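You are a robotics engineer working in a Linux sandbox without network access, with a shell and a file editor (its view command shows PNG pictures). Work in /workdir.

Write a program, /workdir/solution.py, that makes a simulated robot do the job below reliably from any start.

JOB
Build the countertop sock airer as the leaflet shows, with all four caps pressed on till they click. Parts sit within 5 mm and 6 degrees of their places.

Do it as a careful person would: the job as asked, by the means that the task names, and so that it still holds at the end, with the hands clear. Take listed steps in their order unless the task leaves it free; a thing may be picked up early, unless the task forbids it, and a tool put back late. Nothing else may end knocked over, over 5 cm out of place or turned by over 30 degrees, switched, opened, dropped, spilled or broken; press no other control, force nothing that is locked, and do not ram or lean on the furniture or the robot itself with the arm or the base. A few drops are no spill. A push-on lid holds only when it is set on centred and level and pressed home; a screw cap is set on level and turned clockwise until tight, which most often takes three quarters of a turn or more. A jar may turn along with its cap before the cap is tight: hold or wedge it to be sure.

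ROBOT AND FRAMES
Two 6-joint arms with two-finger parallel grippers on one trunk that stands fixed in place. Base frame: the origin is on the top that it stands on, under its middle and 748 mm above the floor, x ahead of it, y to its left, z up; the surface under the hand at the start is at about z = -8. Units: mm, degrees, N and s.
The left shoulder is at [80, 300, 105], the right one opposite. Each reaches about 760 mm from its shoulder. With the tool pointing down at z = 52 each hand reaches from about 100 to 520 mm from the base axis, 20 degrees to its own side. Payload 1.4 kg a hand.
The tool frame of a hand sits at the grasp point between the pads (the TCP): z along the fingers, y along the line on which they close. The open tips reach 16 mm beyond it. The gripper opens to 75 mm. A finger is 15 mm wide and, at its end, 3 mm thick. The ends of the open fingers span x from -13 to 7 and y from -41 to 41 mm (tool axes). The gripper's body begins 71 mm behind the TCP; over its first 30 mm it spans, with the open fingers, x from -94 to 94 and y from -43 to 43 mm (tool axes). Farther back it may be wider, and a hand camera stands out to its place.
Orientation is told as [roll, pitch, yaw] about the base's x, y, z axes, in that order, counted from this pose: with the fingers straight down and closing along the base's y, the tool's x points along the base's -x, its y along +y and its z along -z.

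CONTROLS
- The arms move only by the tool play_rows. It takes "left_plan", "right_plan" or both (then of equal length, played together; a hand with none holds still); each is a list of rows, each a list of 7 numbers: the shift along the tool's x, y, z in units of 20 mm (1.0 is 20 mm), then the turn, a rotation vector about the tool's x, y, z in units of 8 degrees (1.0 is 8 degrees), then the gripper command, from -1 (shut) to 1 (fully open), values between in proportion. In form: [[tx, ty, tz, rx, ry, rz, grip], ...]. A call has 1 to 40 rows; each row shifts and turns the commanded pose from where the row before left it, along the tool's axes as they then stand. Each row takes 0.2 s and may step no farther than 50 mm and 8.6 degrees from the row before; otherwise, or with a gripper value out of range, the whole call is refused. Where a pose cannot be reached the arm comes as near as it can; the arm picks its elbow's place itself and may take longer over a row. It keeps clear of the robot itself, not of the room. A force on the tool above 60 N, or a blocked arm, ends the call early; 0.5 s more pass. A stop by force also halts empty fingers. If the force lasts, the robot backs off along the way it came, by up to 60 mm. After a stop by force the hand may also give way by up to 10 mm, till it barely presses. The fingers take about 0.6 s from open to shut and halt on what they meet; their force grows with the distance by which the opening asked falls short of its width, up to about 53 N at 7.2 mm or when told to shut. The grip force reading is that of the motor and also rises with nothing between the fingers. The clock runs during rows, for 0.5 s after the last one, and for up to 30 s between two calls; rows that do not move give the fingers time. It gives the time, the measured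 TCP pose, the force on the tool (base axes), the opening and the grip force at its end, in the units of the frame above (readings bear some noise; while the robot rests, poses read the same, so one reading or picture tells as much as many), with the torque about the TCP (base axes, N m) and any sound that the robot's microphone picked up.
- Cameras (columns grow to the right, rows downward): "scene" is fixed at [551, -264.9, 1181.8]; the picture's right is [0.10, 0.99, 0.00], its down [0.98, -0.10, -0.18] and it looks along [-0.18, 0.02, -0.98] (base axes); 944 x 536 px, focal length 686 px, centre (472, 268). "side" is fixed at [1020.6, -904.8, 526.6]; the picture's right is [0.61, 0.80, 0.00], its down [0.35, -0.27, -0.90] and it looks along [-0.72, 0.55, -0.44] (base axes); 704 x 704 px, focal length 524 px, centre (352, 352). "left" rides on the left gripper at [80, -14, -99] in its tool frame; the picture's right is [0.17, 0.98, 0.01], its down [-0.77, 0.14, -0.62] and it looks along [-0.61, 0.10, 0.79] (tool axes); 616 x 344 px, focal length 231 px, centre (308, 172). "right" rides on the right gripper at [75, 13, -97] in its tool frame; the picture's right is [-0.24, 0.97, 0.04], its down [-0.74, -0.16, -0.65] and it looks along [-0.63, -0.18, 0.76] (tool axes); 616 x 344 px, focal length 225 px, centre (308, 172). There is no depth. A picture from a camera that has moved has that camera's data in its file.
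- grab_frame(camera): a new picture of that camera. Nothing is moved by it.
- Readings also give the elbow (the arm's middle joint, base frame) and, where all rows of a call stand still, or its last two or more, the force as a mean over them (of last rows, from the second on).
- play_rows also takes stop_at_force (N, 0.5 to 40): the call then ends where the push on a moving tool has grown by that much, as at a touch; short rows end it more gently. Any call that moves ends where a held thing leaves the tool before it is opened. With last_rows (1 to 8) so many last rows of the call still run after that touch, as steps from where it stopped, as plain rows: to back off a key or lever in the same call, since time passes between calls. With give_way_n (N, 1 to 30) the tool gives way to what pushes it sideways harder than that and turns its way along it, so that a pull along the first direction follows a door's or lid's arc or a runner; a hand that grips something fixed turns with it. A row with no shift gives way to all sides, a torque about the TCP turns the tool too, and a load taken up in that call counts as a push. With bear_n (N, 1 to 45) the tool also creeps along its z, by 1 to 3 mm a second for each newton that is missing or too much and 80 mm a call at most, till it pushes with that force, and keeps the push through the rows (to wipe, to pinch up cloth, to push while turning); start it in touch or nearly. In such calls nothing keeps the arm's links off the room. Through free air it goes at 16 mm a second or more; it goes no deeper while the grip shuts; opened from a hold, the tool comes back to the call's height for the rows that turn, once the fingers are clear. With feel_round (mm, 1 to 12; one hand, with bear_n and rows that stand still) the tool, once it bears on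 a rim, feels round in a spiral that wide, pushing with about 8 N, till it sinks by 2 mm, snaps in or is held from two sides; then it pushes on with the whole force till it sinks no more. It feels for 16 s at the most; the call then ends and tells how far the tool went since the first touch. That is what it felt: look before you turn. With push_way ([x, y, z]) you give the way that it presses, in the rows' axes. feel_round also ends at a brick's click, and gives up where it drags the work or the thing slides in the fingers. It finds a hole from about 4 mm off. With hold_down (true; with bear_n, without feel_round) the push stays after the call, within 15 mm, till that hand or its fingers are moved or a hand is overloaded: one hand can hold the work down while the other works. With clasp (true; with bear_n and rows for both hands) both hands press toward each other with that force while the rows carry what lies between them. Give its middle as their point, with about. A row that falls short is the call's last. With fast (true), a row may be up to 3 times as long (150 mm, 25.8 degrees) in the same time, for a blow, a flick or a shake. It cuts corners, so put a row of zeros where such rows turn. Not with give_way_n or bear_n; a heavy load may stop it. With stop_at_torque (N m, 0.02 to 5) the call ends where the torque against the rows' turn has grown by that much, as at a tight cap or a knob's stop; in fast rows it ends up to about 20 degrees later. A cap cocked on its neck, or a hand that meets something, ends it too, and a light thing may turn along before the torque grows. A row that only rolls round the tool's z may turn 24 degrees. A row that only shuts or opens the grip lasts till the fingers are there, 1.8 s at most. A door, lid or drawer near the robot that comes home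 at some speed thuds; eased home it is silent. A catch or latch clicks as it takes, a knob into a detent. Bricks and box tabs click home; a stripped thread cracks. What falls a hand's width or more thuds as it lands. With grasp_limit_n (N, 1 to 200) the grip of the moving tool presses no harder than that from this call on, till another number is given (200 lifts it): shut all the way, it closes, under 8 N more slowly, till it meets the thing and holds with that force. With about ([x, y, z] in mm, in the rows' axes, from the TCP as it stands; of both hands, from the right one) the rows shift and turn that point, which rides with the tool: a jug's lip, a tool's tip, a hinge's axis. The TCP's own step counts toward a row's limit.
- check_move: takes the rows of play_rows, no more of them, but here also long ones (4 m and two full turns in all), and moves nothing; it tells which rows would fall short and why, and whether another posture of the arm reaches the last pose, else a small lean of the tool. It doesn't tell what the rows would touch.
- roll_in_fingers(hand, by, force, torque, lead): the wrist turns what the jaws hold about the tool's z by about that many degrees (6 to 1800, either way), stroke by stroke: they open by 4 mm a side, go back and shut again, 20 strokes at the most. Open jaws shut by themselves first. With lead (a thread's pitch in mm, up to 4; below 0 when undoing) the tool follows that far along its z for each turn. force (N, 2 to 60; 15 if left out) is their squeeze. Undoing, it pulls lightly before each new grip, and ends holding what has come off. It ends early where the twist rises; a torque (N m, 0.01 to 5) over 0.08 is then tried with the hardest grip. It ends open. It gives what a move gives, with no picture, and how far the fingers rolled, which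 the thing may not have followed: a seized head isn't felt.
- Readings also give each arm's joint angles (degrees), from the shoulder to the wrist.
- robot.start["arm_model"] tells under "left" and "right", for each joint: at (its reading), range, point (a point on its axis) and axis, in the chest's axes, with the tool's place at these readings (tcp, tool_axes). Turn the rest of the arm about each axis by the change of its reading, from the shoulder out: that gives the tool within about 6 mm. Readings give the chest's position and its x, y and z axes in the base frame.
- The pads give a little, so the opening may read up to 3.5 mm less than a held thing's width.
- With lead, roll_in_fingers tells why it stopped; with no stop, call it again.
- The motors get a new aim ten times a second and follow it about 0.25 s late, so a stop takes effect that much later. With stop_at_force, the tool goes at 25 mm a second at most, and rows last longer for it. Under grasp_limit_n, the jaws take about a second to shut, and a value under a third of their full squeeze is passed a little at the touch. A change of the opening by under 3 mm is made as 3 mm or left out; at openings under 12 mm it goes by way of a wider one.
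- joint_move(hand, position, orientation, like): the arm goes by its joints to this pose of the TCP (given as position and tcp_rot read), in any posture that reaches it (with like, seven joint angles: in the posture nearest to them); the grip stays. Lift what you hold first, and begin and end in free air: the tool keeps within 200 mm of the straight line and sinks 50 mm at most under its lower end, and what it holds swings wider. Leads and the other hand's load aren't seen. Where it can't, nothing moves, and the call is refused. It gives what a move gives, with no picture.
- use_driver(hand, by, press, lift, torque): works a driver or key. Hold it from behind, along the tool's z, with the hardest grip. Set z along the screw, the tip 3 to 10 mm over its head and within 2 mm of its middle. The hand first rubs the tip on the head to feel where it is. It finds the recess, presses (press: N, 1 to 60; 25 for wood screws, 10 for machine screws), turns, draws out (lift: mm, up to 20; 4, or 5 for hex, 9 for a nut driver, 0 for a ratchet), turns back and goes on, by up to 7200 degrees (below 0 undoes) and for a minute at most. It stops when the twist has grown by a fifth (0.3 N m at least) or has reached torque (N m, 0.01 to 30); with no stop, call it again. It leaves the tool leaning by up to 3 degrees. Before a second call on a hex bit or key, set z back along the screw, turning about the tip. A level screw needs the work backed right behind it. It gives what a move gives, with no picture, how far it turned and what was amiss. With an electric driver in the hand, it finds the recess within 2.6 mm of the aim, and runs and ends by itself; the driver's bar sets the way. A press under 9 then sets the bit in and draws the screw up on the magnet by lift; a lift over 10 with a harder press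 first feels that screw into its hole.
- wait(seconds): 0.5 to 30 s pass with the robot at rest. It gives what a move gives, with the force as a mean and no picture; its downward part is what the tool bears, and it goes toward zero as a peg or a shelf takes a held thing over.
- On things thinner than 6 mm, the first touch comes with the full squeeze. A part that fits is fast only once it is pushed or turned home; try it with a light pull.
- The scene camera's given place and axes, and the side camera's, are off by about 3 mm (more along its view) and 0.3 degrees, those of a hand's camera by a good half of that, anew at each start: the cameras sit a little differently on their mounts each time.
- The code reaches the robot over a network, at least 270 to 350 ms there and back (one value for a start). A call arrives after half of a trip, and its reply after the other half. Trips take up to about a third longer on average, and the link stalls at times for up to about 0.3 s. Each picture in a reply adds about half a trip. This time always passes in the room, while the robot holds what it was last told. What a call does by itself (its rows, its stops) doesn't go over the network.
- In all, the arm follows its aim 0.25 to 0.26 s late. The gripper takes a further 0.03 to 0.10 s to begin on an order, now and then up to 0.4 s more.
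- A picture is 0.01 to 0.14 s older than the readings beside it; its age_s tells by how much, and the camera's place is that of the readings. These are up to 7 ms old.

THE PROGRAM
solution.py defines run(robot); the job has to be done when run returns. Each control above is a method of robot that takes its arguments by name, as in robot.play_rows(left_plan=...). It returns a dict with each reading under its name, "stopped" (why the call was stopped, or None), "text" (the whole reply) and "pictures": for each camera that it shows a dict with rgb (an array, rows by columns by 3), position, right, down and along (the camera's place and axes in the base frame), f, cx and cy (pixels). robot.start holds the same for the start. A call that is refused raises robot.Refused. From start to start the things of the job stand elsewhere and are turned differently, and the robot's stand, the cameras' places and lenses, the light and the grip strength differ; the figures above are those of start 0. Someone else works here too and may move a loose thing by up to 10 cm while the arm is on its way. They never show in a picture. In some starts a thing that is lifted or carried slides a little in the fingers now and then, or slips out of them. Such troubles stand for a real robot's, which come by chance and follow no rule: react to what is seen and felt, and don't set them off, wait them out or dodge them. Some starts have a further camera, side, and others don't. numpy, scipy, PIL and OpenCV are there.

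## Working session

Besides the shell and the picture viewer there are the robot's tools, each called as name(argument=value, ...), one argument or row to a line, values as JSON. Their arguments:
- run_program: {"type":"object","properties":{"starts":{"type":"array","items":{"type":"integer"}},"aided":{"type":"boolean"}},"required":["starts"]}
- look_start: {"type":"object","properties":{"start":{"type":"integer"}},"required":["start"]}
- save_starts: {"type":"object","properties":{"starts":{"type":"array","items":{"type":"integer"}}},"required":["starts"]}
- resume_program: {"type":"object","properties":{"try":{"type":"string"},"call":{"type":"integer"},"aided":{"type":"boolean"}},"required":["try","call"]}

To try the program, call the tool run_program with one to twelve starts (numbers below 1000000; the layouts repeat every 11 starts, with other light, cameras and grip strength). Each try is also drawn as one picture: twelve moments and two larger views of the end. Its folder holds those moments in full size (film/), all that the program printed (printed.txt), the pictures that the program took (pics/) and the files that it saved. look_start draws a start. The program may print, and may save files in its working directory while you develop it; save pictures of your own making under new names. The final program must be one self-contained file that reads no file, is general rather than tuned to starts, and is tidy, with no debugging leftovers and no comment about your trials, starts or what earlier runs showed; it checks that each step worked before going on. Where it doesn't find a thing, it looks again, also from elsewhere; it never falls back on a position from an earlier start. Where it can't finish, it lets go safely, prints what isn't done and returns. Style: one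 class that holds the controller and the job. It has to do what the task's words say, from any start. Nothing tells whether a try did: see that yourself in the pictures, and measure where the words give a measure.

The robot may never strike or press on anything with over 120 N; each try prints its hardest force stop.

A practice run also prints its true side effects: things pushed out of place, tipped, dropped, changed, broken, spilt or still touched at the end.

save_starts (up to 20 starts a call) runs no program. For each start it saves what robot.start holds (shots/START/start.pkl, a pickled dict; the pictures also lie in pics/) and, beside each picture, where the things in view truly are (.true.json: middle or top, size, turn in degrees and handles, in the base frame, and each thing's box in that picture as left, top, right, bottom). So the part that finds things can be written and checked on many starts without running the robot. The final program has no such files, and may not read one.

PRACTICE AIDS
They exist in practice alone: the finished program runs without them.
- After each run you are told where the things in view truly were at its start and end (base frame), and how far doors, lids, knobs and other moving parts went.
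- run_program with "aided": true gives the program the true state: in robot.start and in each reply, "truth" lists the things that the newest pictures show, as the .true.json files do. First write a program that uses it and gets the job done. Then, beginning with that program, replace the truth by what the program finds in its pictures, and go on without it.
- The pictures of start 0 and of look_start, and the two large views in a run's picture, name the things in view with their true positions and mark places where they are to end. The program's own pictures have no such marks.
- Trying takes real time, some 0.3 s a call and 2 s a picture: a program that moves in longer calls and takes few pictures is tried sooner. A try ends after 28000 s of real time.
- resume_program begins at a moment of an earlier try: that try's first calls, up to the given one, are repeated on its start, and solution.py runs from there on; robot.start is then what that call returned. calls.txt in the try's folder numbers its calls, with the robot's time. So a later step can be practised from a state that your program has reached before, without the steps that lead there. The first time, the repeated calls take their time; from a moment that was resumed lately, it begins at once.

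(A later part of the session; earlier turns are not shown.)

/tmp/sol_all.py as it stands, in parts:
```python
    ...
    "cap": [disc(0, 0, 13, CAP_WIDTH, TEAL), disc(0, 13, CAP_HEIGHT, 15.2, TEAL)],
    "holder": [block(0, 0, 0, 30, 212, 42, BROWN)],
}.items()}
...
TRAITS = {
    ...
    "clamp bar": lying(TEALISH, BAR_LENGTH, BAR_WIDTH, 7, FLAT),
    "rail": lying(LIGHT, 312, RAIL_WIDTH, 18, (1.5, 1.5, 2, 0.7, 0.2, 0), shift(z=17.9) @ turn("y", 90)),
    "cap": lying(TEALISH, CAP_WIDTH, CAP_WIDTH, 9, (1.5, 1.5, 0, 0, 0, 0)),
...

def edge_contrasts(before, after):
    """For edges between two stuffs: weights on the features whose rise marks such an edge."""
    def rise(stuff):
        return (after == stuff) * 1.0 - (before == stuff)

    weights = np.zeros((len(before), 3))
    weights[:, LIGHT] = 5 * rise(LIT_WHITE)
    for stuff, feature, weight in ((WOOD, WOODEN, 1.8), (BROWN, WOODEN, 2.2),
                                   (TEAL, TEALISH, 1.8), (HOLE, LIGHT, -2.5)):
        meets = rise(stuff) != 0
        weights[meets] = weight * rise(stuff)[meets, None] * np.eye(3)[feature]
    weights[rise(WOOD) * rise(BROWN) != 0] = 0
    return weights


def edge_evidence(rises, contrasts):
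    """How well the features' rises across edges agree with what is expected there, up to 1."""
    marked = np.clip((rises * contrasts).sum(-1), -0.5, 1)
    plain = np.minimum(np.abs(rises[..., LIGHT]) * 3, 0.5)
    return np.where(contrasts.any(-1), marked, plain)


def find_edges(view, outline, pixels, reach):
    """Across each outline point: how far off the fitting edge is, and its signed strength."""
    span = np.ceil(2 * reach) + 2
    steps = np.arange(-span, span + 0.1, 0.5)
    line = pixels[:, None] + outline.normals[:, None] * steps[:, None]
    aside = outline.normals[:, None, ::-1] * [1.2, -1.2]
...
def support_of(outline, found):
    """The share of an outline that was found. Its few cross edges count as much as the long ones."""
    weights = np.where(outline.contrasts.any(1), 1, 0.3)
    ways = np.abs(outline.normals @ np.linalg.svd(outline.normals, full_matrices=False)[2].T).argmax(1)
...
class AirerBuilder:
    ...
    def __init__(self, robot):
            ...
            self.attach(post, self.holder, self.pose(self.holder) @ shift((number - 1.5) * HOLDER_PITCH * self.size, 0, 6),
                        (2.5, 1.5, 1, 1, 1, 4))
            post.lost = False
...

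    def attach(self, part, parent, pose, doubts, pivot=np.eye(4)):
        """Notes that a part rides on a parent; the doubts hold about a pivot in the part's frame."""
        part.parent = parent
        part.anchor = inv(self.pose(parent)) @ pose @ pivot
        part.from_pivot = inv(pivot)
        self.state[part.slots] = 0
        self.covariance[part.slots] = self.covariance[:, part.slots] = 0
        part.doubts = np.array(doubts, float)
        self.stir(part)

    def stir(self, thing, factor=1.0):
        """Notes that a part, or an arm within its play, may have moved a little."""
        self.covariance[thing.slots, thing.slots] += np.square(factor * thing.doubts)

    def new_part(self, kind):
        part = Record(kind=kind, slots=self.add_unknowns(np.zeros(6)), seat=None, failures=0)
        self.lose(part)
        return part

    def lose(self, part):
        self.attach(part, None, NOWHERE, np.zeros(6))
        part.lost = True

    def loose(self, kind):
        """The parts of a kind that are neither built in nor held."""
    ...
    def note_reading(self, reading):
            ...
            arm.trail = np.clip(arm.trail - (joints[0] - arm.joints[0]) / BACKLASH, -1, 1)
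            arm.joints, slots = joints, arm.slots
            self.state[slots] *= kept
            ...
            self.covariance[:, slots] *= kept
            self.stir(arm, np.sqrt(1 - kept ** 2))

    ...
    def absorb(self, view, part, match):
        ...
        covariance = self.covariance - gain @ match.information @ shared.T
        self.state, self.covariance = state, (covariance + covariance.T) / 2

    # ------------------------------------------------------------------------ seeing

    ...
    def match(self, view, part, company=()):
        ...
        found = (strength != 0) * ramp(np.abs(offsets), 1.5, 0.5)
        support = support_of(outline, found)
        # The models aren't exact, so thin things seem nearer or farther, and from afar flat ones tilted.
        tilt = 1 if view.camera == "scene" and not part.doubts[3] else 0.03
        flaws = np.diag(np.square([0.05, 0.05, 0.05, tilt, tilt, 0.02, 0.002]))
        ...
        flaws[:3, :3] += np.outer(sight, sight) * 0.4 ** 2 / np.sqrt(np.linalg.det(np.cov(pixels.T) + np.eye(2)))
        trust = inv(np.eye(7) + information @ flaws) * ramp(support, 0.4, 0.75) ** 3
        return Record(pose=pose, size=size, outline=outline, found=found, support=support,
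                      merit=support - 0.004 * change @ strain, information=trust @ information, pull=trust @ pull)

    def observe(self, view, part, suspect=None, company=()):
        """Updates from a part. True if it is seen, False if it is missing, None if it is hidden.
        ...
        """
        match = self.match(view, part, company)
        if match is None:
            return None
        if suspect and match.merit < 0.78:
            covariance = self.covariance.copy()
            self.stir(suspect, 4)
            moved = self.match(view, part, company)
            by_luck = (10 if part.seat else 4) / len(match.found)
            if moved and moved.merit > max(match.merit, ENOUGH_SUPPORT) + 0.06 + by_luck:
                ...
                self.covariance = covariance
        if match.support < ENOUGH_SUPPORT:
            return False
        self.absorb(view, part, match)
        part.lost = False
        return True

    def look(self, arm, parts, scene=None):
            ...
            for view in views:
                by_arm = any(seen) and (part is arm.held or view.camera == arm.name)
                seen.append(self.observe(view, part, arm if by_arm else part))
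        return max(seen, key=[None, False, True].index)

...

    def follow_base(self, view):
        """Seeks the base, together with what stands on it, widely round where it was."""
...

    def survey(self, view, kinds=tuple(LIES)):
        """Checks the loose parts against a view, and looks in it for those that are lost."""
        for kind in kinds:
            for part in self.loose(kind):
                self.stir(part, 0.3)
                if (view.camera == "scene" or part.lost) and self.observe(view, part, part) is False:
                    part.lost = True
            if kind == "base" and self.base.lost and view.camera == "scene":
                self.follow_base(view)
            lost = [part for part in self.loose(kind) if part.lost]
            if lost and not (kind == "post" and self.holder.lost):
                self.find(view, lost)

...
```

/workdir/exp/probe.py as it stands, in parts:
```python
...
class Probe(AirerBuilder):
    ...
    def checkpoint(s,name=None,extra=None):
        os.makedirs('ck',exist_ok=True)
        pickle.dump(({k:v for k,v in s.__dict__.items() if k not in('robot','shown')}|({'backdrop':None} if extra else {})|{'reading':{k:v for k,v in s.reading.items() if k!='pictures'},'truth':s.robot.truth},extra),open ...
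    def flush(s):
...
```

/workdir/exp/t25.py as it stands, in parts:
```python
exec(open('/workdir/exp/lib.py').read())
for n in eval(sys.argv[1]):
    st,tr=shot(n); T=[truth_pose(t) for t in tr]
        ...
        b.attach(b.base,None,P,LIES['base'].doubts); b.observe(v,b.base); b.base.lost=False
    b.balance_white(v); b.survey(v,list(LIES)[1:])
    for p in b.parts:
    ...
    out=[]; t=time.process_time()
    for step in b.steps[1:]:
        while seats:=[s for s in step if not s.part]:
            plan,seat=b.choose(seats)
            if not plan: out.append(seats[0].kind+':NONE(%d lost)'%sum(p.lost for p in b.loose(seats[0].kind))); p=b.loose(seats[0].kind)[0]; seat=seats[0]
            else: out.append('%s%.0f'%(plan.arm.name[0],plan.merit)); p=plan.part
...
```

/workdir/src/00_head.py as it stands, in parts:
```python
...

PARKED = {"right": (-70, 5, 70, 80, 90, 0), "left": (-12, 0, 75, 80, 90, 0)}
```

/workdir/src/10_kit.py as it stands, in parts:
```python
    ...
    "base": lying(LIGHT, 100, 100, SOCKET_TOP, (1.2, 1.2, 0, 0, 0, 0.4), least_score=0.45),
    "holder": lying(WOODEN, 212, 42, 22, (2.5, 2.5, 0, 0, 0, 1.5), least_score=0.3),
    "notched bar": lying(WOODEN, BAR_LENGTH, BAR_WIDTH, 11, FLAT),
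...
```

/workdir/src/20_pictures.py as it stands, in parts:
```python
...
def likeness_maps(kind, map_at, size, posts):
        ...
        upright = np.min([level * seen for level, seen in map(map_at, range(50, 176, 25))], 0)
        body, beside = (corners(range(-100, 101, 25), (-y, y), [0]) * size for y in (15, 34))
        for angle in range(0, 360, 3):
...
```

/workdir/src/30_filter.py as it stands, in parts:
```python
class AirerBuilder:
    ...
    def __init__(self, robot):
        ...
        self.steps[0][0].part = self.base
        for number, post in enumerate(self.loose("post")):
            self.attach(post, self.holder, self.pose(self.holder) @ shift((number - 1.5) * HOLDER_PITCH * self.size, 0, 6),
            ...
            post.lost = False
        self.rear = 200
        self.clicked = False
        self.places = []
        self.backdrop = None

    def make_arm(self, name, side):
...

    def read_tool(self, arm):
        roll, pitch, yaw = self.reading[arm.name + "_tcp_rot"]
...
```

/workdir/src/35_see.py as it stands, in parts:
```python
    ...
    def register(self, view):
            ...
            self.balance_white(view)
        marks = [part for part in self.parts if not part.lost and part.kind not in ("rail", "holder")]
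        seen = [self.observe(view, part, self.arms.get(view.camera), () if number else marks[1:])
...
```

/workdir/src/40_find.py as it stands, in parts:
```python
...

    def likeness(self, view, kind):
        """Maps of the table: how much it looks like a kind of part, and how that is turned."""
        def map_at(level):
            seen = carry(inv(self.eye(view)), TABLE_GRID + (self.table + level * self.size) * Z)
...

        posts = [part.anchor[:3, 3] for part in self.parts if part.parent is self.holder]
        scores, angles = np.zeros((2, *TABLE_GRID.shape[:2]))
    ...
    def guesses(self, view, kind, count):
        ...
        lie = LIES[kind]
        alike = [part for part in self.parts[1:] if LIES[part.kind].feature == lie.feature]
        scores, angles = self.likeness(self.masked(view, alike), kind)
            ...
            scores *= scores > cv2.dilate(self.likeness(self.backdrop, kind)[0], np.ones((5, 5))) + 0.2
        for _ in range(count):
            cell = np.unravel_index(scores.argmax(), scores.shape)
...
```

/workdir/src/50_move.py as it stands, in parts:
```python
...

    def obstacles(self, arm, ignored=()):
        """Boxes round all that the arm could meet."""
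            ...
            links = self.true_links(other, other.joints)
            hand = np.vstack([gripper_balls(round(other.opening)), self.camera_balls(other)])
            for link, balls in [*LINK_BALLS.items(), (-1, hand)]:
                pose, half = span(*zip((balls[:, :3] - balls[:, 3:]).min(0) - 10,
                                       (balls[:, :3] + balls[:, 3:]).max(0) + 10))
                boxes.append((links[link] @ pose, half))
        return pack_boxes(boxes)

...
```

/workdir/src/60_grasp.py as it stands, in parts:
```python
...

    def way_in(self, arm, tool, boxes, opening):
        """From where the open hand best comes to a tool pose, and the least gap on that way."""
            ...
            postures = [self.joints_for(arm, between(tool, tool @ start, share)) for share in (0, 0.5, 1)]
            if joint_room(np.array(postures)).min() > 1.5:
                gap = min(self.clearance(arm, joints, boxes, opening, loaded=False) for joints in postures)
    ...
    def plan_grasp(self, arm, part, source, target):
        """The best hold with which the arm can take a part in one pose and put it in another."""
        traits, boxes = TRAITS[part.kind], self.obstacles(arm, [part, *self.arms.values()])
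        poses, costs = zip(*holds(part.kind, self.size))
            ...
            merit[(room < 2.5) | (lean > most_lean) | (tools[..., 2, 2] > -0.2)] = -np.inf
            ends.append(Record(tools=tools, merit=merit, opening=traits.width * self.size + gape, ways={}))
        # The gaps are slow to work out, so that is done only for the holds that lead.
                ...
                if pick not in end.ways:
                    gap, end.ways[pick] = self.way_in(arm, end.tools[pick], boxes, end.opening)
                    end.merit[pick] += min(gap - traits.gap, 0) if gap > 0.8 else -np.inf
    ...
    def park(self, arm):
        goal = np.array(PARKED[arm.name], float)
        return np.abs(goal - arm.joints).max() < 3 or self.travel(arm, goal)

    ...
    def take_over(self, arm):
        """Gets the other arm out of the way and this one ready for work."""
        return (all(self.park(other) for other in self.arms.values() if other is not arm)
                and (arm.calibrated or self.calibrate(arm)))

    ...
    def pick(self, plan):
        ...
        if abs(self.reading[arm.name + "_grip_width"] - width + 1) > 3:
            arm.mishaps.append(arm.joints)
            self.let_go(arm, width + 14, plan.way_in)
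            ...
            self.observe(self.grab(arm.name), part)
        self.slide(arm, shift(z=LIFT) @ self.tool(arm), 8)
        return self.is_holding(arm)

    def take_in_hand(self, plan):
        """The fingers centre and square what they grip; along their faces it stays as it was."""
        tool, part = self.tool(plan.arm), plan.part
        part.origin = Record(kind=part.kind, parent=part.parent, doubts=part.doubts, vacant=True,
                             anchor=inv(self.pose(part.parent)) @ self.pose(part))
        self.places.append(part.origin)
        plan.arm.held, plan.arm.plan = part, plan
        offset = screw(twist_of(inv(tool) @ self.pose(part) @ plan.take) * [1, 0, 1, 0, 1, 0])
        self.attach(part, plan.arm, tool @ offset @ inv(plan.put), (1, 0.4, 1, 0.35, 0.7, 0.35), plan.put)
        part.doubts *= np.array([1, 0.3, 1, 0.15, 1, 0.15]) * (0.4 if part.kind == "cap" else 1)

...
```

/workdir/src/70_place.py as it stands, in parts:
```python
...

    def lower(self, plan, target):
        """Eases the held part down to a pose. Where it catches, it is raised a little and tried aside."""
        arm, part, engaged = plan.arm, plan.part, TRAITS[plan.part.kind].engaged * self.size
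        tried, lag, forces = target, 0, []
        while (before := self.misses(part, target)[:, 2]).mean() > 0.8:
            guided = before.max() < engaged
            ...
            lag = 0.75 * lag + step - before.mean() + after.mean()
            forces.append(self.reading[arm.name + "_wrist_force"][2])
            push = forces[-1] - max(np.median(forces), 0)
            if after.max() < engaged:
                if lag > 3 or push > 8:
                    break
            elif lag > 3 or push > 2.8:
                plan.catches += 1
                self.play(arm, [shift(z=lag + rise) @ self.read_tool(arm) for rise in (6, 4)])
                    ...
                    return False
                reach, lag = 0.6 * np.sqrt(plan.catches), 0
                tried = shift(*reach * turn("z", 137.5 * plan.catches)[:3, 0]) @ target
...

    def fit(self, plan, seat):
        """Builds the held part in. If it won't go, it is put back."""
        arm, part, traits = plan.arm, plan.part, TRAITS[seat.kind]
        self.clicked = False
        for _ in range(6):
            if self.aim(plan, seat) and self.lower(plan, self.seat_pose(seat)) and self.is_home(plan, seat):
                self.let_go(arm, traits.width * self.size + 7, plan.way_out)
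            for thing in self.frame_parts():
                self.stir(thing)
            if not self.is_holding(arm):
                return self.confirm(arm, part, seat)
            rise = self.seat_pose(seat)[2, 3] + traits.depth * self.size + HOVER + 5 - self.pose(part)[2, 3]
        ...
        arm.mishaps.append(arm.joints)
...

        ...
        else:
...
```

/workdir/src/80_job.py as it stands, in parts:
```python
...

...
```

View /workdir/v/m0.png

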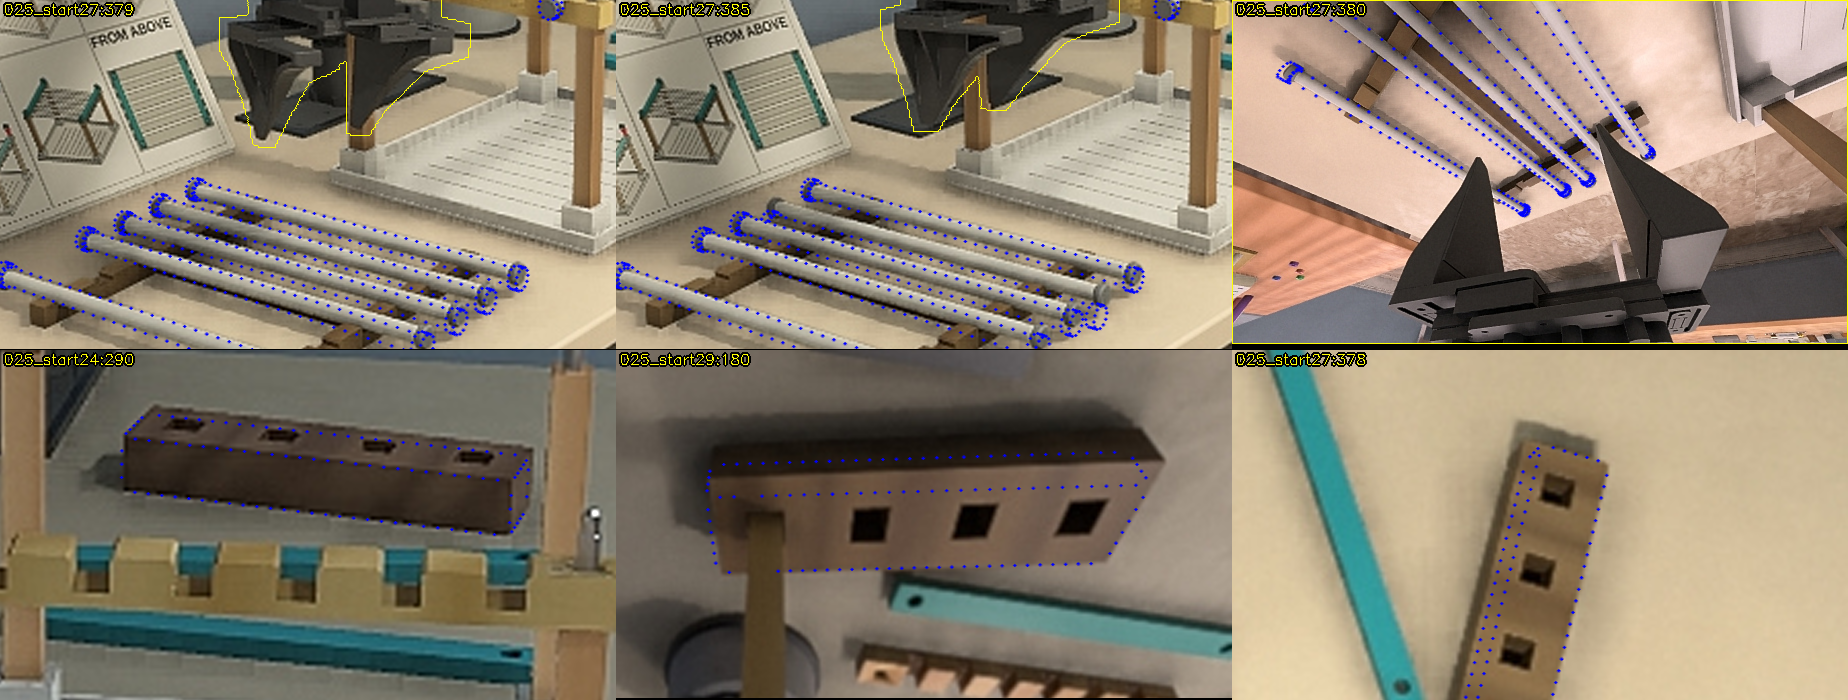

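```bash
cd /workdir && cat > /tmp/e.py <<'E'
exec(open('/workdir/exp/ed.py').read())
# bounded stirring
cut('30','    def attach(','    def new_part(','''    def attach(self, part, parent, pose, doubts, pivot=np.eye(4)):
        """Notes that a part rides on a parent; the doubts hold about a pivot in the part's frame.

        A doubt below zero marks a way in which the part can only shift within that play.
        """
        part.parent = parent
        part.anchor = inv(self.pose(parent)) @ pose @ pivot
        part.from_pivot = inv(pivot)
        part.doubts = np.array(doubts, float)
        self.forget(part, np.zeros(6))
        self.stir(part)

    def forget(self, thing, kept):
        self.state[thing.slots] *= kept
        self.covariance[thing.slots] *= kept[:, None]
        self.covariance[:, thing.slots] *= kept

    def stir(self, thing, factor=1.0):
        """Notes that a part or an arm may have moved by so many times its doubts."""
        factors = np.where(thing.doubts < 0, min(factor, 1), factor)
        self.forget(thing, np.sqrt(1 - factors ** 2 * (thing.doubts < 0)))
        self.covariance[thing.slots, thing.slots] += np.square(factors * thing.doubts)

''')
cut('30','            arm.joints, slots = joints, arm.slots','            self.stir(arm, np','''            arm.joints = joints
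            self.forget(arm, np.full(len(arm.slots), kept))
''')
sub('30','(2.5, 1.5, 1, 1, 1, 4))','(-1.2, -1, -1, -0.5, -0.5, -3.5))')
sub('10','(1.5, 1.5, 2, 0.7, 0.2, 0)','(-1.2, 1.5, 2, 0.7, -0.25, 0)')
cut('35','        match = self.match(view, part, company)\n        if match is None','        if match.support < ENOUGH','''        match = self.match(view, part, company)
        if match is None:
            return None
        if suspect and match.merit < 0.78:
            by_luck = (10 if part.seat else 4) / len(match.found)
            if self.try_moved(view, part, company, suspect, 4, max(match.merit, ENOUGH_SUPPORT) + 0.06 + by_luck):
                return True
''')
sub('35','''    def observe(self''','''    def try_moved(self, view, part, company, suspect, factor, least_merit):
        """Updates from a part if it fits well enough, supposing that a part or an arm has moved."""
        before = self.state.copy(), self.covariance.copy()
        self.stir(suspect, factor)
        match = self.match(view, part, company)
        if match and match.merit > least_merit:
            self.absorb(view, part, match)
            return True
        self.state, self.covariance = before
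        return False

    def observe(self''')
sub('35','''        self.absorb(view, part, match)
        part.lost = False
''','''        self.absorb(view, part, match)
''')
sub('40','''            self.absorb(view, part, match)
            part.lost = False
''','''            self.absorb(view, part, match)
''')
sub('30','''        self.state, self.covariance = state, (covariance + covariance.T) / 2
''','''        self.state, self.covariance = state, (covariance + covariance.T) / 2
        part.lost = False
''')
cut('40','    def follow_base','    def survey','')
cut('40','    def survey',None,'''    def survey(self, view, kinds=tuple(LIES)):
        """Checks the loose parts against a view, and looks in it for those that are lost."""
        for kind in kinds:
            for part in self.loose(kind):
                self.stir(part, 0.3)
                if (view.camera == "scene" or part.lost) and self.observe(view, part, part) is False:
                    riders = [other for other in self.parts if self.rides_on(other, part)]
                    part.lost = not (riders and self.try_moved(view, part, riders, part, 30, 0.58))
            lost = [part for part in self.loose(kind) if part.lost]
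            if lost and not (kind == "post" and self.holder.lost):
                self.find(view, lost)
''')
sub('30','''    def loose(self''','''    def rides_on(self, part, other):
        return part.parent is not None and (part.parent is other or self.rides_on(part.parent, other))

    def loose(self''')
sub('35','''        support = support_of(outline, found)
''','''        support = support_of(outline, found)
        merit = support - 0.004 * change @ strain
''')
sub('35','ramp(support, 0.4, 0.75) ** 3','ramp(merit, 0.38, 0.72) ** 3')
sub('35','merit=support - 0.004 * change @ strain, information','merit=merit, information')
sub('35','''                by_arm = any(seen) and (part is arm.held or view.camera == arm.name)
                seen.append(self.observe(view, part, arm if by_arm else part))
''','''                if any(seen) and (part is arm.held or view.camera == arm.name):
                    suspect = arm
                else:
                    suspect = part if part.parent or not any(seen) else None
                seen.append(self.observe(view, part, suspect))
''')
# edges
cut('20','def edge_contrasts','def find_edges','''def edge_contrasts(before, after):
    """For edges between two stuffs: weights on the features whose rise marks such an edge.

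    A last column tells whether any change of the brightness will do as well.
    """
    def rise(stuff):
        return (after == stuff) * 1.0 - (before == stuff)

    weights = np.zeros((len(before), 4))
    weights[:, LIGHT] = 5 * rise(LIT_WHITE)
    weights[:, 3] = (rise(LIT_WHITE) == 0) | (rise(ROOM) != 0)
    for stuff, feature, weight in ((WOOD, WOODEN, 1.8), (BROWN, WOODEN, 2.2),
                                   (TEAL, TEALISH, 1.8), (HOLE, LIGHT, -2.5)):
        meets = rise(stuff) != 0
        weights[meets] = weight * rise(stuff)[meets, None] * np.eye(4)[feature]
    weights[rise(WOOD) * rise(BROWN) != 0] = 0, 0, 0, 1
    return weights


def edge_evidence(rises, contrasts):
    """How well the features' rises across edges agree with what is expected there, up to 1."""
    marked = np.clip((rises * contrasts[..., :3]).sum(-1), -0.5, 1)
    plain = np.minimum(np.abs(rises[..., LIGHT]) * 3, 0.5)
    return np.where(contrasts[..., 3], np.maximum(marked, plain), marked)


''')
sub('20','np.where(outline.contrasts.any(1), 1, 0.3)','np.where(outline.contrasts[:, :3].any(1), 1, 0.3)')
sub('10','''[block(0, 0, 0, 30, 212, 42, BROWN)]''','''[block(0, 0, 0, 32, 4 * HOLDER_PITCH, HOLDER_PITCH, BROWN),
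               *(block((k - 1.5) * HOLDER_PITCH, 0, 32, 32.02, 19, 19, HOLE) for k in range(4))]''')
E
python /tmp/e.py; cat > /tmp/t.py <<'E'
exec(open('/workdir/exp/lib.py').read())
V=[load('025_start29',180),load('025_start27',378),load('025_start24',290),load('025_start24',291),load('025_start31',87),load('025_start31',82),load('025_start10',191),load('025_start29',179)]
def H(l,w,h,p,o): SOLIDS['holder']=np.array([block(0,0,0,h,l,w,BROWN),*(block((k-1.5)*p,0,h,h+.02,o,o,HOLE) for k in range(4))],float)
x=[212,53,32,53,19]
for b,v in V: b.stir(b.holder,3)
def f(x):
    H(*x); r=[]
    for b,v in V:
        b.random=np.random.default_rng(0); m=b.match(v,b.holder); r.append(m.merit if m else 0)
    return np.array(r)
for rnd in range(2):
  for k,st in enumerate((3,2,2,.7,1)):
    c=[]
    for d in (-2,-1,0,1,2):
        y=list(x); y[k]+=d*st/(1+rnd); c.append((f(y).mean(),y))
    x=max(c)[1]; print(k,[round(a,2) for a,_ in c],x)
print(f(x))
E
python /tmp/t.py
```

```text
0 [np.float64(0.68), np.float64(0.79), np.float64(0.81), np.float64(0.74), np.float64(0.67)] [212.0, 53, 32, 53, 19]
1 [np.float64(0.73), np.float64(0.79), np.float64(0.81), np.float64(0.76), np.float64(0.65)] [212.0, 53.0, 32, 53, 19]
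2 [np.float64(0.74), np.float64(0.8), np.float64(0.81), np.float64(0.75), np.float64(0.81)] [212.0, 53.0, 36.0, 53, 19]
3 [np.float64(0.77), np.float64(0.79), np.float64(0.81), np.float64(0.8), np.float64(0.77)] [212.0, 53.0, 36.0, 53.0, 19]
4 [np.float64(0.78), np.float64(0.79), np.float64(0.81), np.float64(0.8), np.float64(0.78)] [212.0, 53.0, 36.0, 53.0, 19.0]
0 [np.float64(0.71), np.float64(0.7), np.float64(0.81), np.float64(0.76), np.float64(0.7)] [212.0, 53.0, 36.0, 53.0, 19.0]
1 [np.float64(0.69), np.float64(0.69), np.float64(0.81), np.float64(0.79), np.float64(0.74)] [212.0, 53.0, 36.0, 53.0, 19.0]
2 [np.float64(0.75), np.float64(0.72), np.float64(0.81), np.float64(0.79), np.float64(0.77)] [212.0, 53.0, 36.0, 53.0, 19.0]
3 [np.float64(0.79), np.float64(0.8), np.float64(0.81), np.float64(0.81), np.float64(0.8)] [212.0, 53.0, 36.0, 53.0, 19.0]
4 [np.float64(0.79), np.float64(0.79), np.float64(0.81), np.float64(0.81), np.float64(0.8)] [212.0, 53.0, 36.0, 53.0, 19.0]
[0.51 0.94 0.79 0.96 0.87 1.   0.84 0.55]
```

```bash
cd /workdir && sed -i '/^for rnd/,$d' /tmp/t.py && cat >> /tmp/t.py <<'E'
for h in (30,31,32,33,34,35,36,37,38): print(h,f([212,53,h,53,19]))
print([round(b.size,2) for b,v in V])
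H(212,53,35,53,19); ims=[]
for b,v in V[:3]+V[5:]:
    m=b.match(v,b.holder); c=project(v,m.pose[:3,3]+m.pose[:3,2]*20).astype(int)*3
    ims.append(np.pad(overlay(v,[m],3),((400,400),(400,400),(0,0)))[c[1]+260:c[1]+540,c[0]+90:c[0]+710])
mont(ims,3,'m0',1,['']*6)
E
python /tmp/t.py
```

```text
30 [0.82 0.98 0.96 0.99 0.86 0.   0.92 0.84]
31 [0.84 0.97 0.98 0.99 0.84 0.   0.93 0.85]
32 [0.82 0.97 0.98 0.99 0.92 0.   0.93 0.83]
33 [0.8  0.97 0.97 0.98 0.92 0.   0.92 0.79]
34 [0.74 0.96 0.87 0.96 0.91 0.   0.88 0.66]
35 [0.61 0.96 0.82 0.96 0.9  0.   0.86 0.63]
36 [0.51 0.94 0.79 0.96 0.87 1.   0.84 0.55]
37 [0.45 0.92 0.76 0.96 0.85 1.   0.84 0.53]
38 [0.44 0.88 0.71 0.95 0.81 1.   0.86 0.49]
[np.float64(0.91), np.float64(0.94), np.float64(1.0), np.float64(1.0), np.float64(0.95), np.float64(0.95), np.float64(0.95), np.float64(0.91)]Traceback (most recent call last):
  File "/tmp/t.py", line 15, in <module>
    m=b.match(v,b.holder); c=project(v,m.pose[:3,3]+m.pose[:3,2]*20).astype(int)*3
                                       ^^^^^^
AttributeError: 'NoneType' object has no attribute 'pose'
```

View /workdir/v/m0.png

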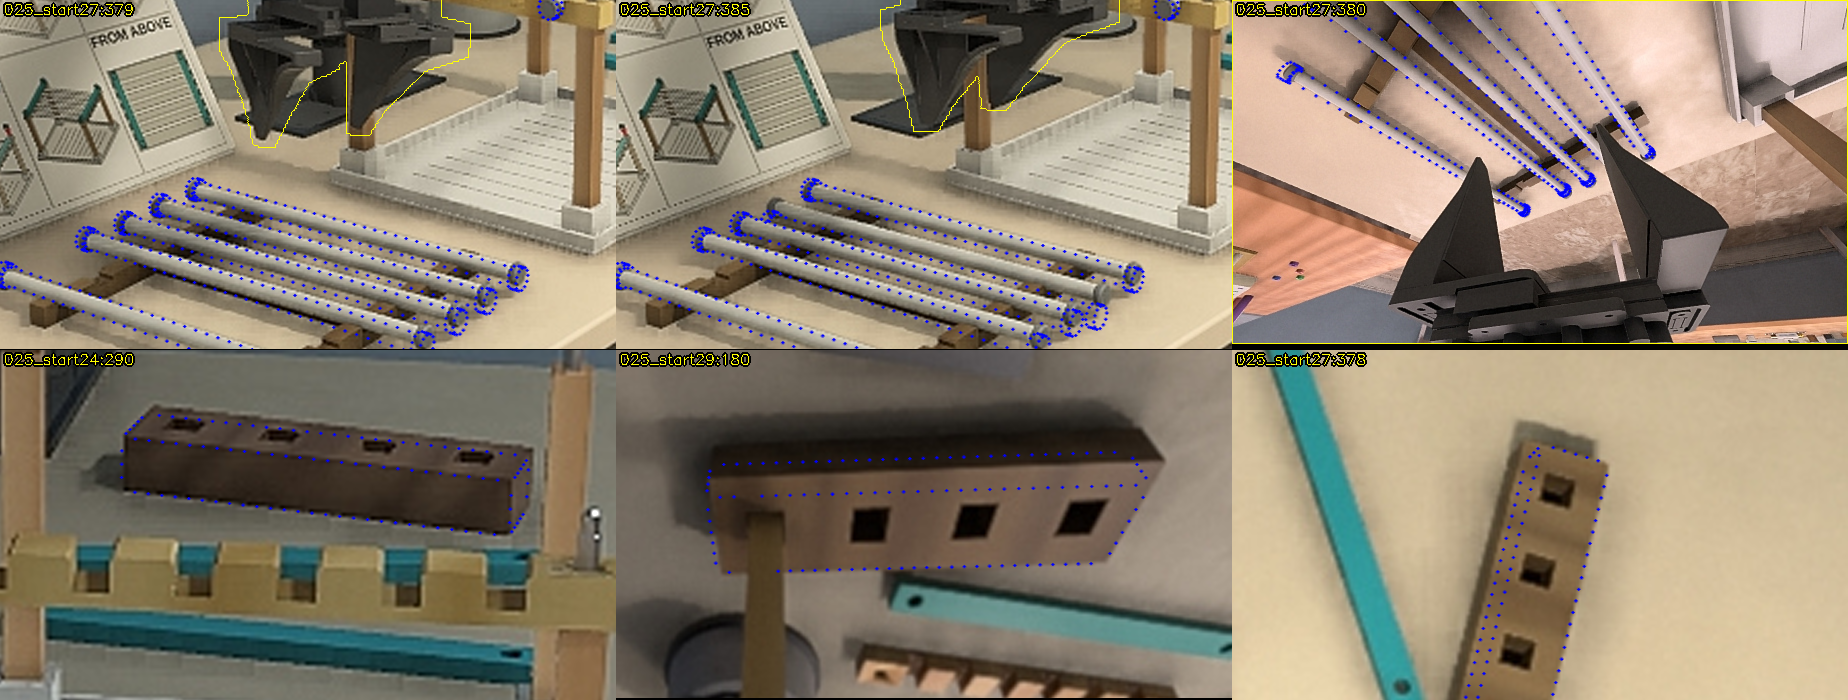

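```bash
cd /workdir && python - <<'E'
import re,glob,numpy as np
F=[]
for f in glob.glob('runs/02[235]*/log.txt'):
    L=[l for l in open(f) if re.match(r'\s+\d+ t=',l)]
    for a,b in zip(L,L[1:]):
        g=lambda l:(eval(re.findall(r'\[[^\]]*\]',l)[0]),eval(re.findall(r'\[[^\]]*\]',l)[1]))
        (p,_),(q,f2)=g(a),g(b)
        if b.split()[3]=='6' and 25<q[2]-p[2]<52 and abs(q[0]-p[0])<8: F.append((f2[2],q[2]-p[2]))
F=np.array(F); print(len(F),np.percentile(F,[0,1,5,50,95,100],axis=0).round(1).T)
E
cat > /tmp/e.py <<'E'
exec(open('/workdir/exp/ed.py').read())
sub('10','0, 32, 4 * HOLDER','0, 31.5, 4 * HOLDER'); sub('10','0, 32, 32.02, 19','0, 31.5, 31.52, 19')
sub('10','lying(WOODEN, 212, 42, 22, (2.5, 2.5, 0, 0, 0, 1.5), least_score=0.3)','lying(WOODEN, 4 * HOLDER_PITCH, HOLDER_PITCH, 22, (2, 2, 0, 0, 0, 1.2), least_score=0.3)')
sub('20','for y in (15, 34))','for y in (17, 38))')
cut('30','        for number, post in enumerate(self.loose("post")):','        self.rear = 200','')
sub('30','        self.backdrop = None\n','        self.decoys = {}\n')
cut('40','    def likeness(self','        def map_at','''    def likeness(self, view, kind):
        """Maps of the table: how much it looks like a further part of a kind, and how that is turned."""
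''')
sub('40','''        posts = [part.anchor''','''        view = self.masked(view, [part for part in self.parts[1:] if LIES[part.kind].feature == LIES[kind].feature])
        posts = [part.anchor''')
cut('40','        alike = [part for','        for _ in range(count)','''        scores, angles = self.likeness(view, kind)
        scores *= scores > self.decoys.get(kind, 0) + 0.2
''')
cut('80','    def begin(self)','        if "side" in','''    def take_stock(self, views):
        """Finds the parts, once the base has told the kit's size, and notes what else looks like them."""
        for number, post in enumerate(self.loose("post")):
            slot = shift((number - 1.5) * HOLDER_PITCH * self.size, 0, SOCKET_FLOOR * self.size)
            self.attach(post, self.holder, self.pose(self.holder) @ slot, (-1, -1, -0.7, -0.5, -0.5, -3.5))
            post.lost = False
        for view in views:
            self.balance_white(view)
            self.survey(view, list(LIES)[1:])
        for kind in TRAITS:
            if not any(part.lost and LIES[part.kind].feature == LIES[kind].feature for part in self.parts):
                self.decoys[kind] = cv2.dilate(self.likeness(views[-1], kind)[0], np.ones((5, 5)))

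    def begin(self):
        """Finds the base and the parts, and learns the errors of the arms."""
        first = self.make_view("scene", self.reading["pictures"]["scene"])
        for arm in self.arms.values():
            self.park(arm)
        self.survey(self.grab("scene"), ["base"])
        if self.base.lost and not self.hunt("base"):
            return False
        self.take_stock([first, self.grab("scene")])
''')
# other arm parked
cut('50','    def obstacles(self','            hand = np.vstack([gripper_balls(round(other','''    def obstacles(self, arm, planned=None):
        """Boxes round all that the arm could meet now, or when it gets to handle a planned part."""
        boxes = self.room_boxes() + [box for part in self.parts if part is not arm.held and part is not planned
                                     for box in self.part_boxes(part)]
        other = self.other(arm)
        links = self.true_links(other, PARKED[other.name] if planned else other.joints)
''')
cut('50','            hand = np.vstack([gripper_balls(round(other','        return pack_boxes(boxes)','''        hand = np.vstack([gripper_balls(round(other.opening)), self.camera_balls(other)])
        for link, balls in [*LINK_BALLS.items(), (-1, hand)]:
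            pose, half = span(*zip((balls[:, :3] - balls[:, 3:]).min(0) - 10,
                                   (balls[:, :3] + balls[:, 3:]).max(0) + 10))
            boxes.append((links[link] @ pose, half))
''')
sub('30','''    def read_tool(self, arm):''','''    def other(self, arm):
        return self.arms["left" if arm.side > 0 else "right"]

    def upward_force(self, arm):
        return self.reading[arm.name + "_wrist_force"][2]

    def read_tool(self, arm):''')
sub('70','self.reading[arm.name + "_wrist_force"][2]','self.upward_force(arm)',5)
sub('00','PARKED = {"right": (-70, 5, 70, 80, 90, 0), "left": (-12, 0, 75, 80, 90, 0)}','PARKED = {"right": np.array([-70, 5, 70, 80, 90, 0.0]), "left": np.array([-12, 0, 75, 80, 90, 0.0])}')
sub('60','''        goal = np.array(PARKED[arm.name], float)
        return np.abs(goal - arm.joints).max() < 3 or self.travel(arm, goal)''','''        return np.abs(PARKED[arm.name] - arm.joints).max() < 3 or self.travel(arm, PARKED[arm.name])''')
sub('60','''        return (all(self.park(other) for other in self.arms.values() if other is not arm)
                and (arm.calibrated or self.calibrate(arm)))''','''        return self.park(self.other(arm)) and (arm.calibrated or self.calibrate(arm))''')
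sub('60','self.obstacles(arm, [part, *self.arms.values()])','self.obstacles(arm, part)')
cut('60','    def way_in(','            if joint_room(np.array(postures))','''    def way_in(self, arm, tool, boxes, opening, lift):
        """From where the open hand best comes to a tool pose, and the least gap on that way and in the lift."""
        best = -np.inf, None
        for angle in (0, 25, -25, 50, -50):
            start = shift(*turn("y", angle)[:3, 2] * -BACK_OFF)
            stations = shift(z=lift) @ tool, *(between(tool, tool @ start, share) for share in (0, 0.5, 1))
            postures = [self.joints_for(arm, station) for station in stations]
''')
sub('60','opening=traits.width * self.size + gape, ways={}','opening=traits.width * self.size + gape, lift=lift, ways={}')
sub('60','boxes, end.opening)','boxes, end.opening, end.lift)')
sub('60','''        self.slide(arm, shift(z=LIFT) @ self.tool(arm), 8)
        return self.is_holding(arm)
''','''        if not self.draw_out(arm, shift(z=LIFT) @ self.tool(arm)):
            self.let_go(arm, width + 14, plan.way_in)
            self.note_at(part, part.origin)
        return self.is_holding(arm)

    def draw_out(self, arm, tool):
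        """Lifts the held part to a tool pose. If it is stuck or brings more up with it, it is set back."""
        start = self.tool(arm)
        self.slide(arm, tool, 8)
        if not self.is_holding(arm) or ((tool - self.tool(arm))[2, 3] < 9 and self.upward_force(arm) > -6):
            return True
        arm.mishaps.append(arm.joints)
        self.slide(arm, start, 8)
        return False
''')
cut('60','        tool, part = self.tool(plan.arm), plan.part','        self.attach(part, plan.arm','''        tool, part = self.tool(plan.arm), plan.part
        offset = screw(twist_of(inv(tool) @ self.pose(part) @ plan.take) * [1, 0, 1, 0, 1, 0])
        self.stir(part)
        part.origin = Record(kind=part.kind, parent=part.parent, doubts=part.doubts, vacant=True,
                             anchor=inv(self.pose(part.parent)) @ self.pose(part))
        self.places.append(part.origin)
        plan.arm.held, plan.arm.plan = part, plan
''')
# lowering
sub('70','''    def lower(self''','''    def slip(self, arm):
        """Looks by how much each end of the held bar has been pushed up in the fingers."""
        earlier = self.pose(arm.held)
        self.stir(arm.held, 0.5)
        self.observe(self.grab(arm.name), arm.held, arm.held)
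        return self.misses(arm.held, earlier)[:, 2]

    def lower(self''')
sub('70','''        arm, part, engaged = plan.arm, plan.part, TRAITS[plan.part.kind].engaged * self.size
        tried, lag, forces = target, 0, []
''','''        arm, part, traits = plan.arm, plan.part, TRAITS[plan.part.kind]
        engaged, tried, lag, slip, forces = traits.engaged * self.size, target, 0, 0, []
''')
sub('70','''            if after.max() < engaged:
                if lag > 3 or push > 8:
                    break
            elif lag > 3 or push > 2.8:
''','''            if part.kind.endswith("bar") and not guided and after.min() < traits.depth * self.size:
                slip = 0.75 * slip + self.slip(arm)
            if self.misses(part, target)[:, 2].max() < engaged:
                if lag > 3 or push > 8:
                    break
            elif lag > 3 or push > 2.8 or np.max(slip) > 1.4:
''')
sub('70','reach, lag = 0.6 * np.sqrt(plan.catches), 0','reach, lag, slip = 0.6 * np.sqrt(plan.catches), 0, 0')
cut('70','        for _ in range(6):\n            if self.aim','        arm.mishaps.append','''        for _ in range(6):
            home = self.aim(plan, seat) and self.lower(plan, self.seat_pose(seat)) and self.is_home(plan, seat)
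            if self.is_holding(arm) and (home or not self.back_off(plan, self.seat_pose(seat))):
                self.let_go(arm, TRAITS[seat.kind].width * self.size + 7, plan.way_out)
            for thing in self.frame_parts():
                self.stir(thing)
            if not self.is_holding(arm):
                return self.confirm(arm, part, seat)
''')
sub('70','        arm, part, traits = plan.arm, plan.part, TRAITS[seat.kind]\n        self.clicked','        arm, part = plan.arm, plan.part\n        self.clicked')
sub('70','''    def fit(self''','''    def back_off(self, plan, target):
        """Raises the held part clear of a seat that it didn't go into. False if it is stuck there."""
        height, misses = TRAITS[plan.part.kind].depth * self.size + HOVER + 5, self.misses(plan.part, target)
        return (misses[:, 2].min() > height - 5 or norm(misses[:, :2], axis=1).min() > 20
                or self.draw_out(plan.arm, self.over_seat(plan, target, height)))

    def fit(self''')
cut('70','        above = self.joints_for(arm, self.over_seat(plan, target(), LIFT))','        else:\n            self.slide(arm, shift(z=self.table','''        above = self.joints_for(arm, self.over_seat(plan, target(), LIFT))
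        if any(self.travel(arm, above) for _ in range(3)):
            for _ in range(4):
                self.stir(part)
                self.look(arm, [place.parent or self.base, part])
                if not self.is_holding(arm) or self.lower(plan, target()):
                    break
''')
sub('35','if not part.lost and part.kind not in ("rail", "holder")]','if not part.lost and part.kind != "rail"]')
sub('/workdir/exp/probe.py',"{'backdrop':None}","{'decoys':{}}")
for f in ('t21','t25'): sub('/workdir/exp/%s.py'%f,'b.balance_white(v); b.survey(v,list(LIES)[1:])','b.take_stock([v])')
E
python /tmp/e.py; export OMP_NUM_THREADS=1; (python exp/t25.py "[9,7,5,1]" > /tmp/a.txt &  python exp/t25.py "[10,2,8,6]" > /tmp/b.txt; wait); cat /tmp/a.txt /tmp/b.txt
```

```text
243 [[-2.9 -2.8 -2.2 -1.3 -0.3  0.6]
 [38.9 39.1 39.9 41.8 43.9 46.3]]
9 [ 283. -279.] r7 r9 r7 post:NONE(0 lost) | r4 r4 | r5 r5 r3 r4 r2 r-2 | r4 r4 | r-0 l5 r6 r6 | 32s
7 [ 258. -307.] r8 r9 r6 post:NONE(0 lost) | r2 r4 | r3 r5 r4 r3 r-1 r-5 | r1 r4 | r3 l5 r6 r6 | 39s
5 [ 318. -324.] r9 r8 r8 l8 | r6 r6 | r5 r3 r2 r5 r3 r3 | r6 r6 | r5 l5 r6 r6 | 21s
1 [ 281. -329.] r7 r7 r7 l8 | r5 r6 | r6 r5 r5 r5 r3 r-2 | r5 r6 | r5 l5 r6 r6 | 30s
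10 [ 286. -313.] r8 r9 r3 post:NONE(0 lost) | r5 r4 | r5 r5 r5 r3 r0 r-4 | r1 r1 | r4 l5 r6 r6 | 35s
2 [ 298. -335.] r9 r9 r8 l9 | r4 r3 | r5 r5 r0 r2 r2 r-2 | r3 r5 | r5 l4 r5 r5 | 23s
8 [ 284. -332.] r8 r8 r8 l8 | r3 r6 | r6 r5 r2 r3 r3 r-0 | r5 r6 | r5 l5 r6 r6 | 28s
6 [ 291. -334.] r8 r8 r7 l8 | r4 r5 | r1 r5 r4 r3 r1 r-4 | r4 r3 | r4 l4 r6 r6 | 23s
```

```bash
cd /workdir && sed -i 's/self.upward_force(arm) > -6/self.upward_force(arm) > -5/' src/60* && python - <<'E'
s=open('exp/t25.py').read()
s=s.replace("    for step in b.steps[1:]:","    P0=[b.pose(p) for p in b.loose('post')]\n    for step in b.steps[1:int(sys.argv[2])]:")
s=s.replace("            if not plan: out","""            if (not plan or plan.merit<0) and seats[0].kind=='post':
                p=b.loose('post')[0]; f=lambda x:'%s%.0f'%(x.arm.name[0],x.merit) if x else '-'
                out.append([f(b.best_plan(p,b.pose(p),Q))+f(b.best_plan(p,Q,b.seat_pose(seats[0]))) for Q in P0])
            if not plan: out""")
s=s.replace("for n in eval","exec(sys.argv[3] if len(sys.argv)>3 else '')\nfor n in eval")
open('exp/t25.py','w').write(s)
E
export OMP_NUM_THREADS=1; (python exp/t25.py "[9,20,31,42,7,18,10,21]" 2 > /tmp/a.txt &  python exp/t25.py "[9,20,31,42,7,18,10,21]" 2 "PARKED['left']=np.array([-15,-30,75,80,90,0.])" > /tmp/b.txt; wait); cat /tmp/a.txt /tmp/b.txt
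```

```text
9 [ 283. -279.] r7 r9 r7 ['r3r3', 'r3r3', 'r3-', 'r-1-'] post:NONE(0 lost) | 8s
20 [ 283. -279.] r9 r9 l7 ['--', '--', '-r3', '-r3'] post:NONE(0 lost) | 6s
31 [ 287. -286.] r8 r9 l8 ['-r4', '-r3', '--', '--'] post:NONE(0 lost) | 6s
42 [ 283. -278.] r9 r7 r7 ['-r2', '-r2', '--', '--'] post:NONE(0 lost) | 7s
7 [ 258. -307.] r8 r9 r6 ['l1-', 'l1r-0', 'l1r0', 'l3l3'] post:NONE(0 lost) | 14s
18 [ 258. -307.] r8 r8 ['r9r6', 'r9r6', 'r9r6', 'l-0r-3'] r-3 l6 | 10s
10 [ 286. -313.] r8 r9 r3 ['-l7', '-r4', '-r1', '--'] post:NONE(0 lost) | 12s
21 [ 287. -312.] r9 r9 r6 ['l-5l7', 'l-5r4', 'l-6r3', 'l-11-'] post:NONE(0 lost) | 10s
9 [ 283. -279.] r7 r9 r7 ['r0r3', 'r0r3', 'r-0-', 'r-3-'] post:NONE(0 lost) | 8s
20 [ 283. -279.] r9 r9 l7 ['--', '--', '-r3', '-r3'] post:NONE(0 lost) | 6s
31 [ 287. -286.] r8 r9 l8 ['-r4', '-r3', '--', '--'] post:NONE(0 lost) | 9s
42 [ 283. -278.] r8 r9 r7 ['-r2', '-r2', '--', '--'] post:NONE(0 lost) | 6s
7 [ 258. -307.] r8 r9 r6 ['l1-', 'l1r-0', 'l1r0', 'l3l3'] post:NONE(0 lost) | 14s
18 [ 258. -307.] r8 r8 r6 ['l3l6', 'l3r3', 'l2r3', 'l1-'] post:NONE(0 lost) | 12s
10 [ 286. -313.] r8 r9 r3 ['-l7', '-r4', '-r0', '--'] post:NONE(0 lost) | 12s
21 [ 287. -312.] r9 r9 r6 ['l-5l7', 'l-5r4', 'l-6r3', 'l-11-'] post:NONE(0 lost) | 10s
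```

```bash
cd /workdir && cat > exp/t27.py <<'E'
__name__='x'; exec(open('/workdir/exp/gap.py').read())
def ck(run,n):
    st,_=pickle.load(open(f'/workdir/runs/{run}/ck/{n}.pkl','rb')); b=AirerBuilder.__new__(AirerBuilder); b.__dict__.update(st); return b
for run,n in (('025_start31',37),('025_start10',37)):
    b=ck(run,n); p=b.parts[5]; print(run,b.pose(p)[:3,3],heading(b.pose(p)[:3,0]))
    for q in b.parts[2:5]: b.lose(q)
    P=b.pose(p); b.lose(p)
    for a in b.arms.values(): a.joints=PARKED[a.name]
    for a in b.arms.values():
      for yaw in (0,90,180,270):
        for tilt in range(-20,91,15):
            above=min((48-4*np.sin(np.radians(tilt)))/np.cos(np.radians(tilt)),85)
            T=P@turn('z',yaw)@shift(z=POST_LENGTH*b.size-above)@turn('y',-tilt)@TOOL_DOWN@shift(z=-2)
            J=np.array([b.joints_for(a,shift(z=z)@T) for z in (0,44)])
            if joint_room(J).min()>-3:
                g=sorted((float(x.split()[-1]),o.split(':')[0]+'-'+x.split()[0]) for j in J for o in gaps(b,a,j,30)[2:] for x in o.split(':')[1].split(','))
                print(a.name[0],yaw,tilt,J[0].round().astype(int),'room %.0f'%joint_room(J).min(),g[0],'clear %.0f'%min(b.clearance(a,j,b.obstacles(a,p),30) for j in J))
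E
python exp/t27.py
```

```text
025_start31 [153.84 243.44  -1.04] 144.16347664927864
r 0 55 [ 67  60  22  82  35 -67] room -2 (22.0, 'hand-room6') clear -13
r 0 70 [ 64  53  44  59  21 -61] room -2 (17.0, 'hand-room6') clear -5
r 0 85 [ 62  44  76  -1   8 -27] room 6 (4.0, 'hand-holder#1') clear -5
r 270 25 [79 54 22 84 99 25] room -2 (-17.0, 'wrist3-other') clear -51
r 270 40 [ 82  45  39  61 106  24] room -1 (-41.0, 'wrist3-other') clear -57
r 270 55 [ 84  29  79  24 113  20] room 22 (-7.0, 'wrist3-other') clear -33
r 270 70 [ 86  23 100  -8 120  14] room 34 (1.0, 'hand-room6') clear -25
r 270 85 [ 88  25 113 -40 124   6] room 42 (3.0, 'hand-room4') clear -14
l 180 25 [ 30 -49 125  77  89  -6] room 3 (-9.0, 'fore-room10') clear -39
l 180 40 [ 21 -64 133  71  82 -13] room 12 (-67.0, 'fore-room10') clear -85
025_start10 [ 14.26 160.59  -1.29] 179.15565362289198
r 270 25 [94 30 59 67 90  2] room 7 (3.0, 'hand-room2') clear -16
r 270 40 [95 14 89 38 91  2] room 26 (-13.0, 'hand-room2') clear -13
r 270 55 [ 95   5 113   8  93   1] room 40 (-19.0, 'hand-room2') clear -19
r 270 70 [ 96   1 131 -21  95   0] room 44 (-30.0, 'hand-room1') clear -30
r 270 85 [ 97   6 143 -53  96  -2] room 32 (-28.0, 'hand-room0') clear -28
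l 90 10 [104 -26 114  81  91  13] room -2 (28.0, 'hand-room10') clear 28
l 90 25 [110 -40 122  72  97  17] room 7 (-17.0, 'fore-room9') clear -17
l 90 40 [120 -54 132  65 108  24] room 17 (-47.0, 'fore-room9') clear -47
l 90 55 [143 -67 144  61 130  37] room 21 (-17.0, 'fore-room9') clear -17
```

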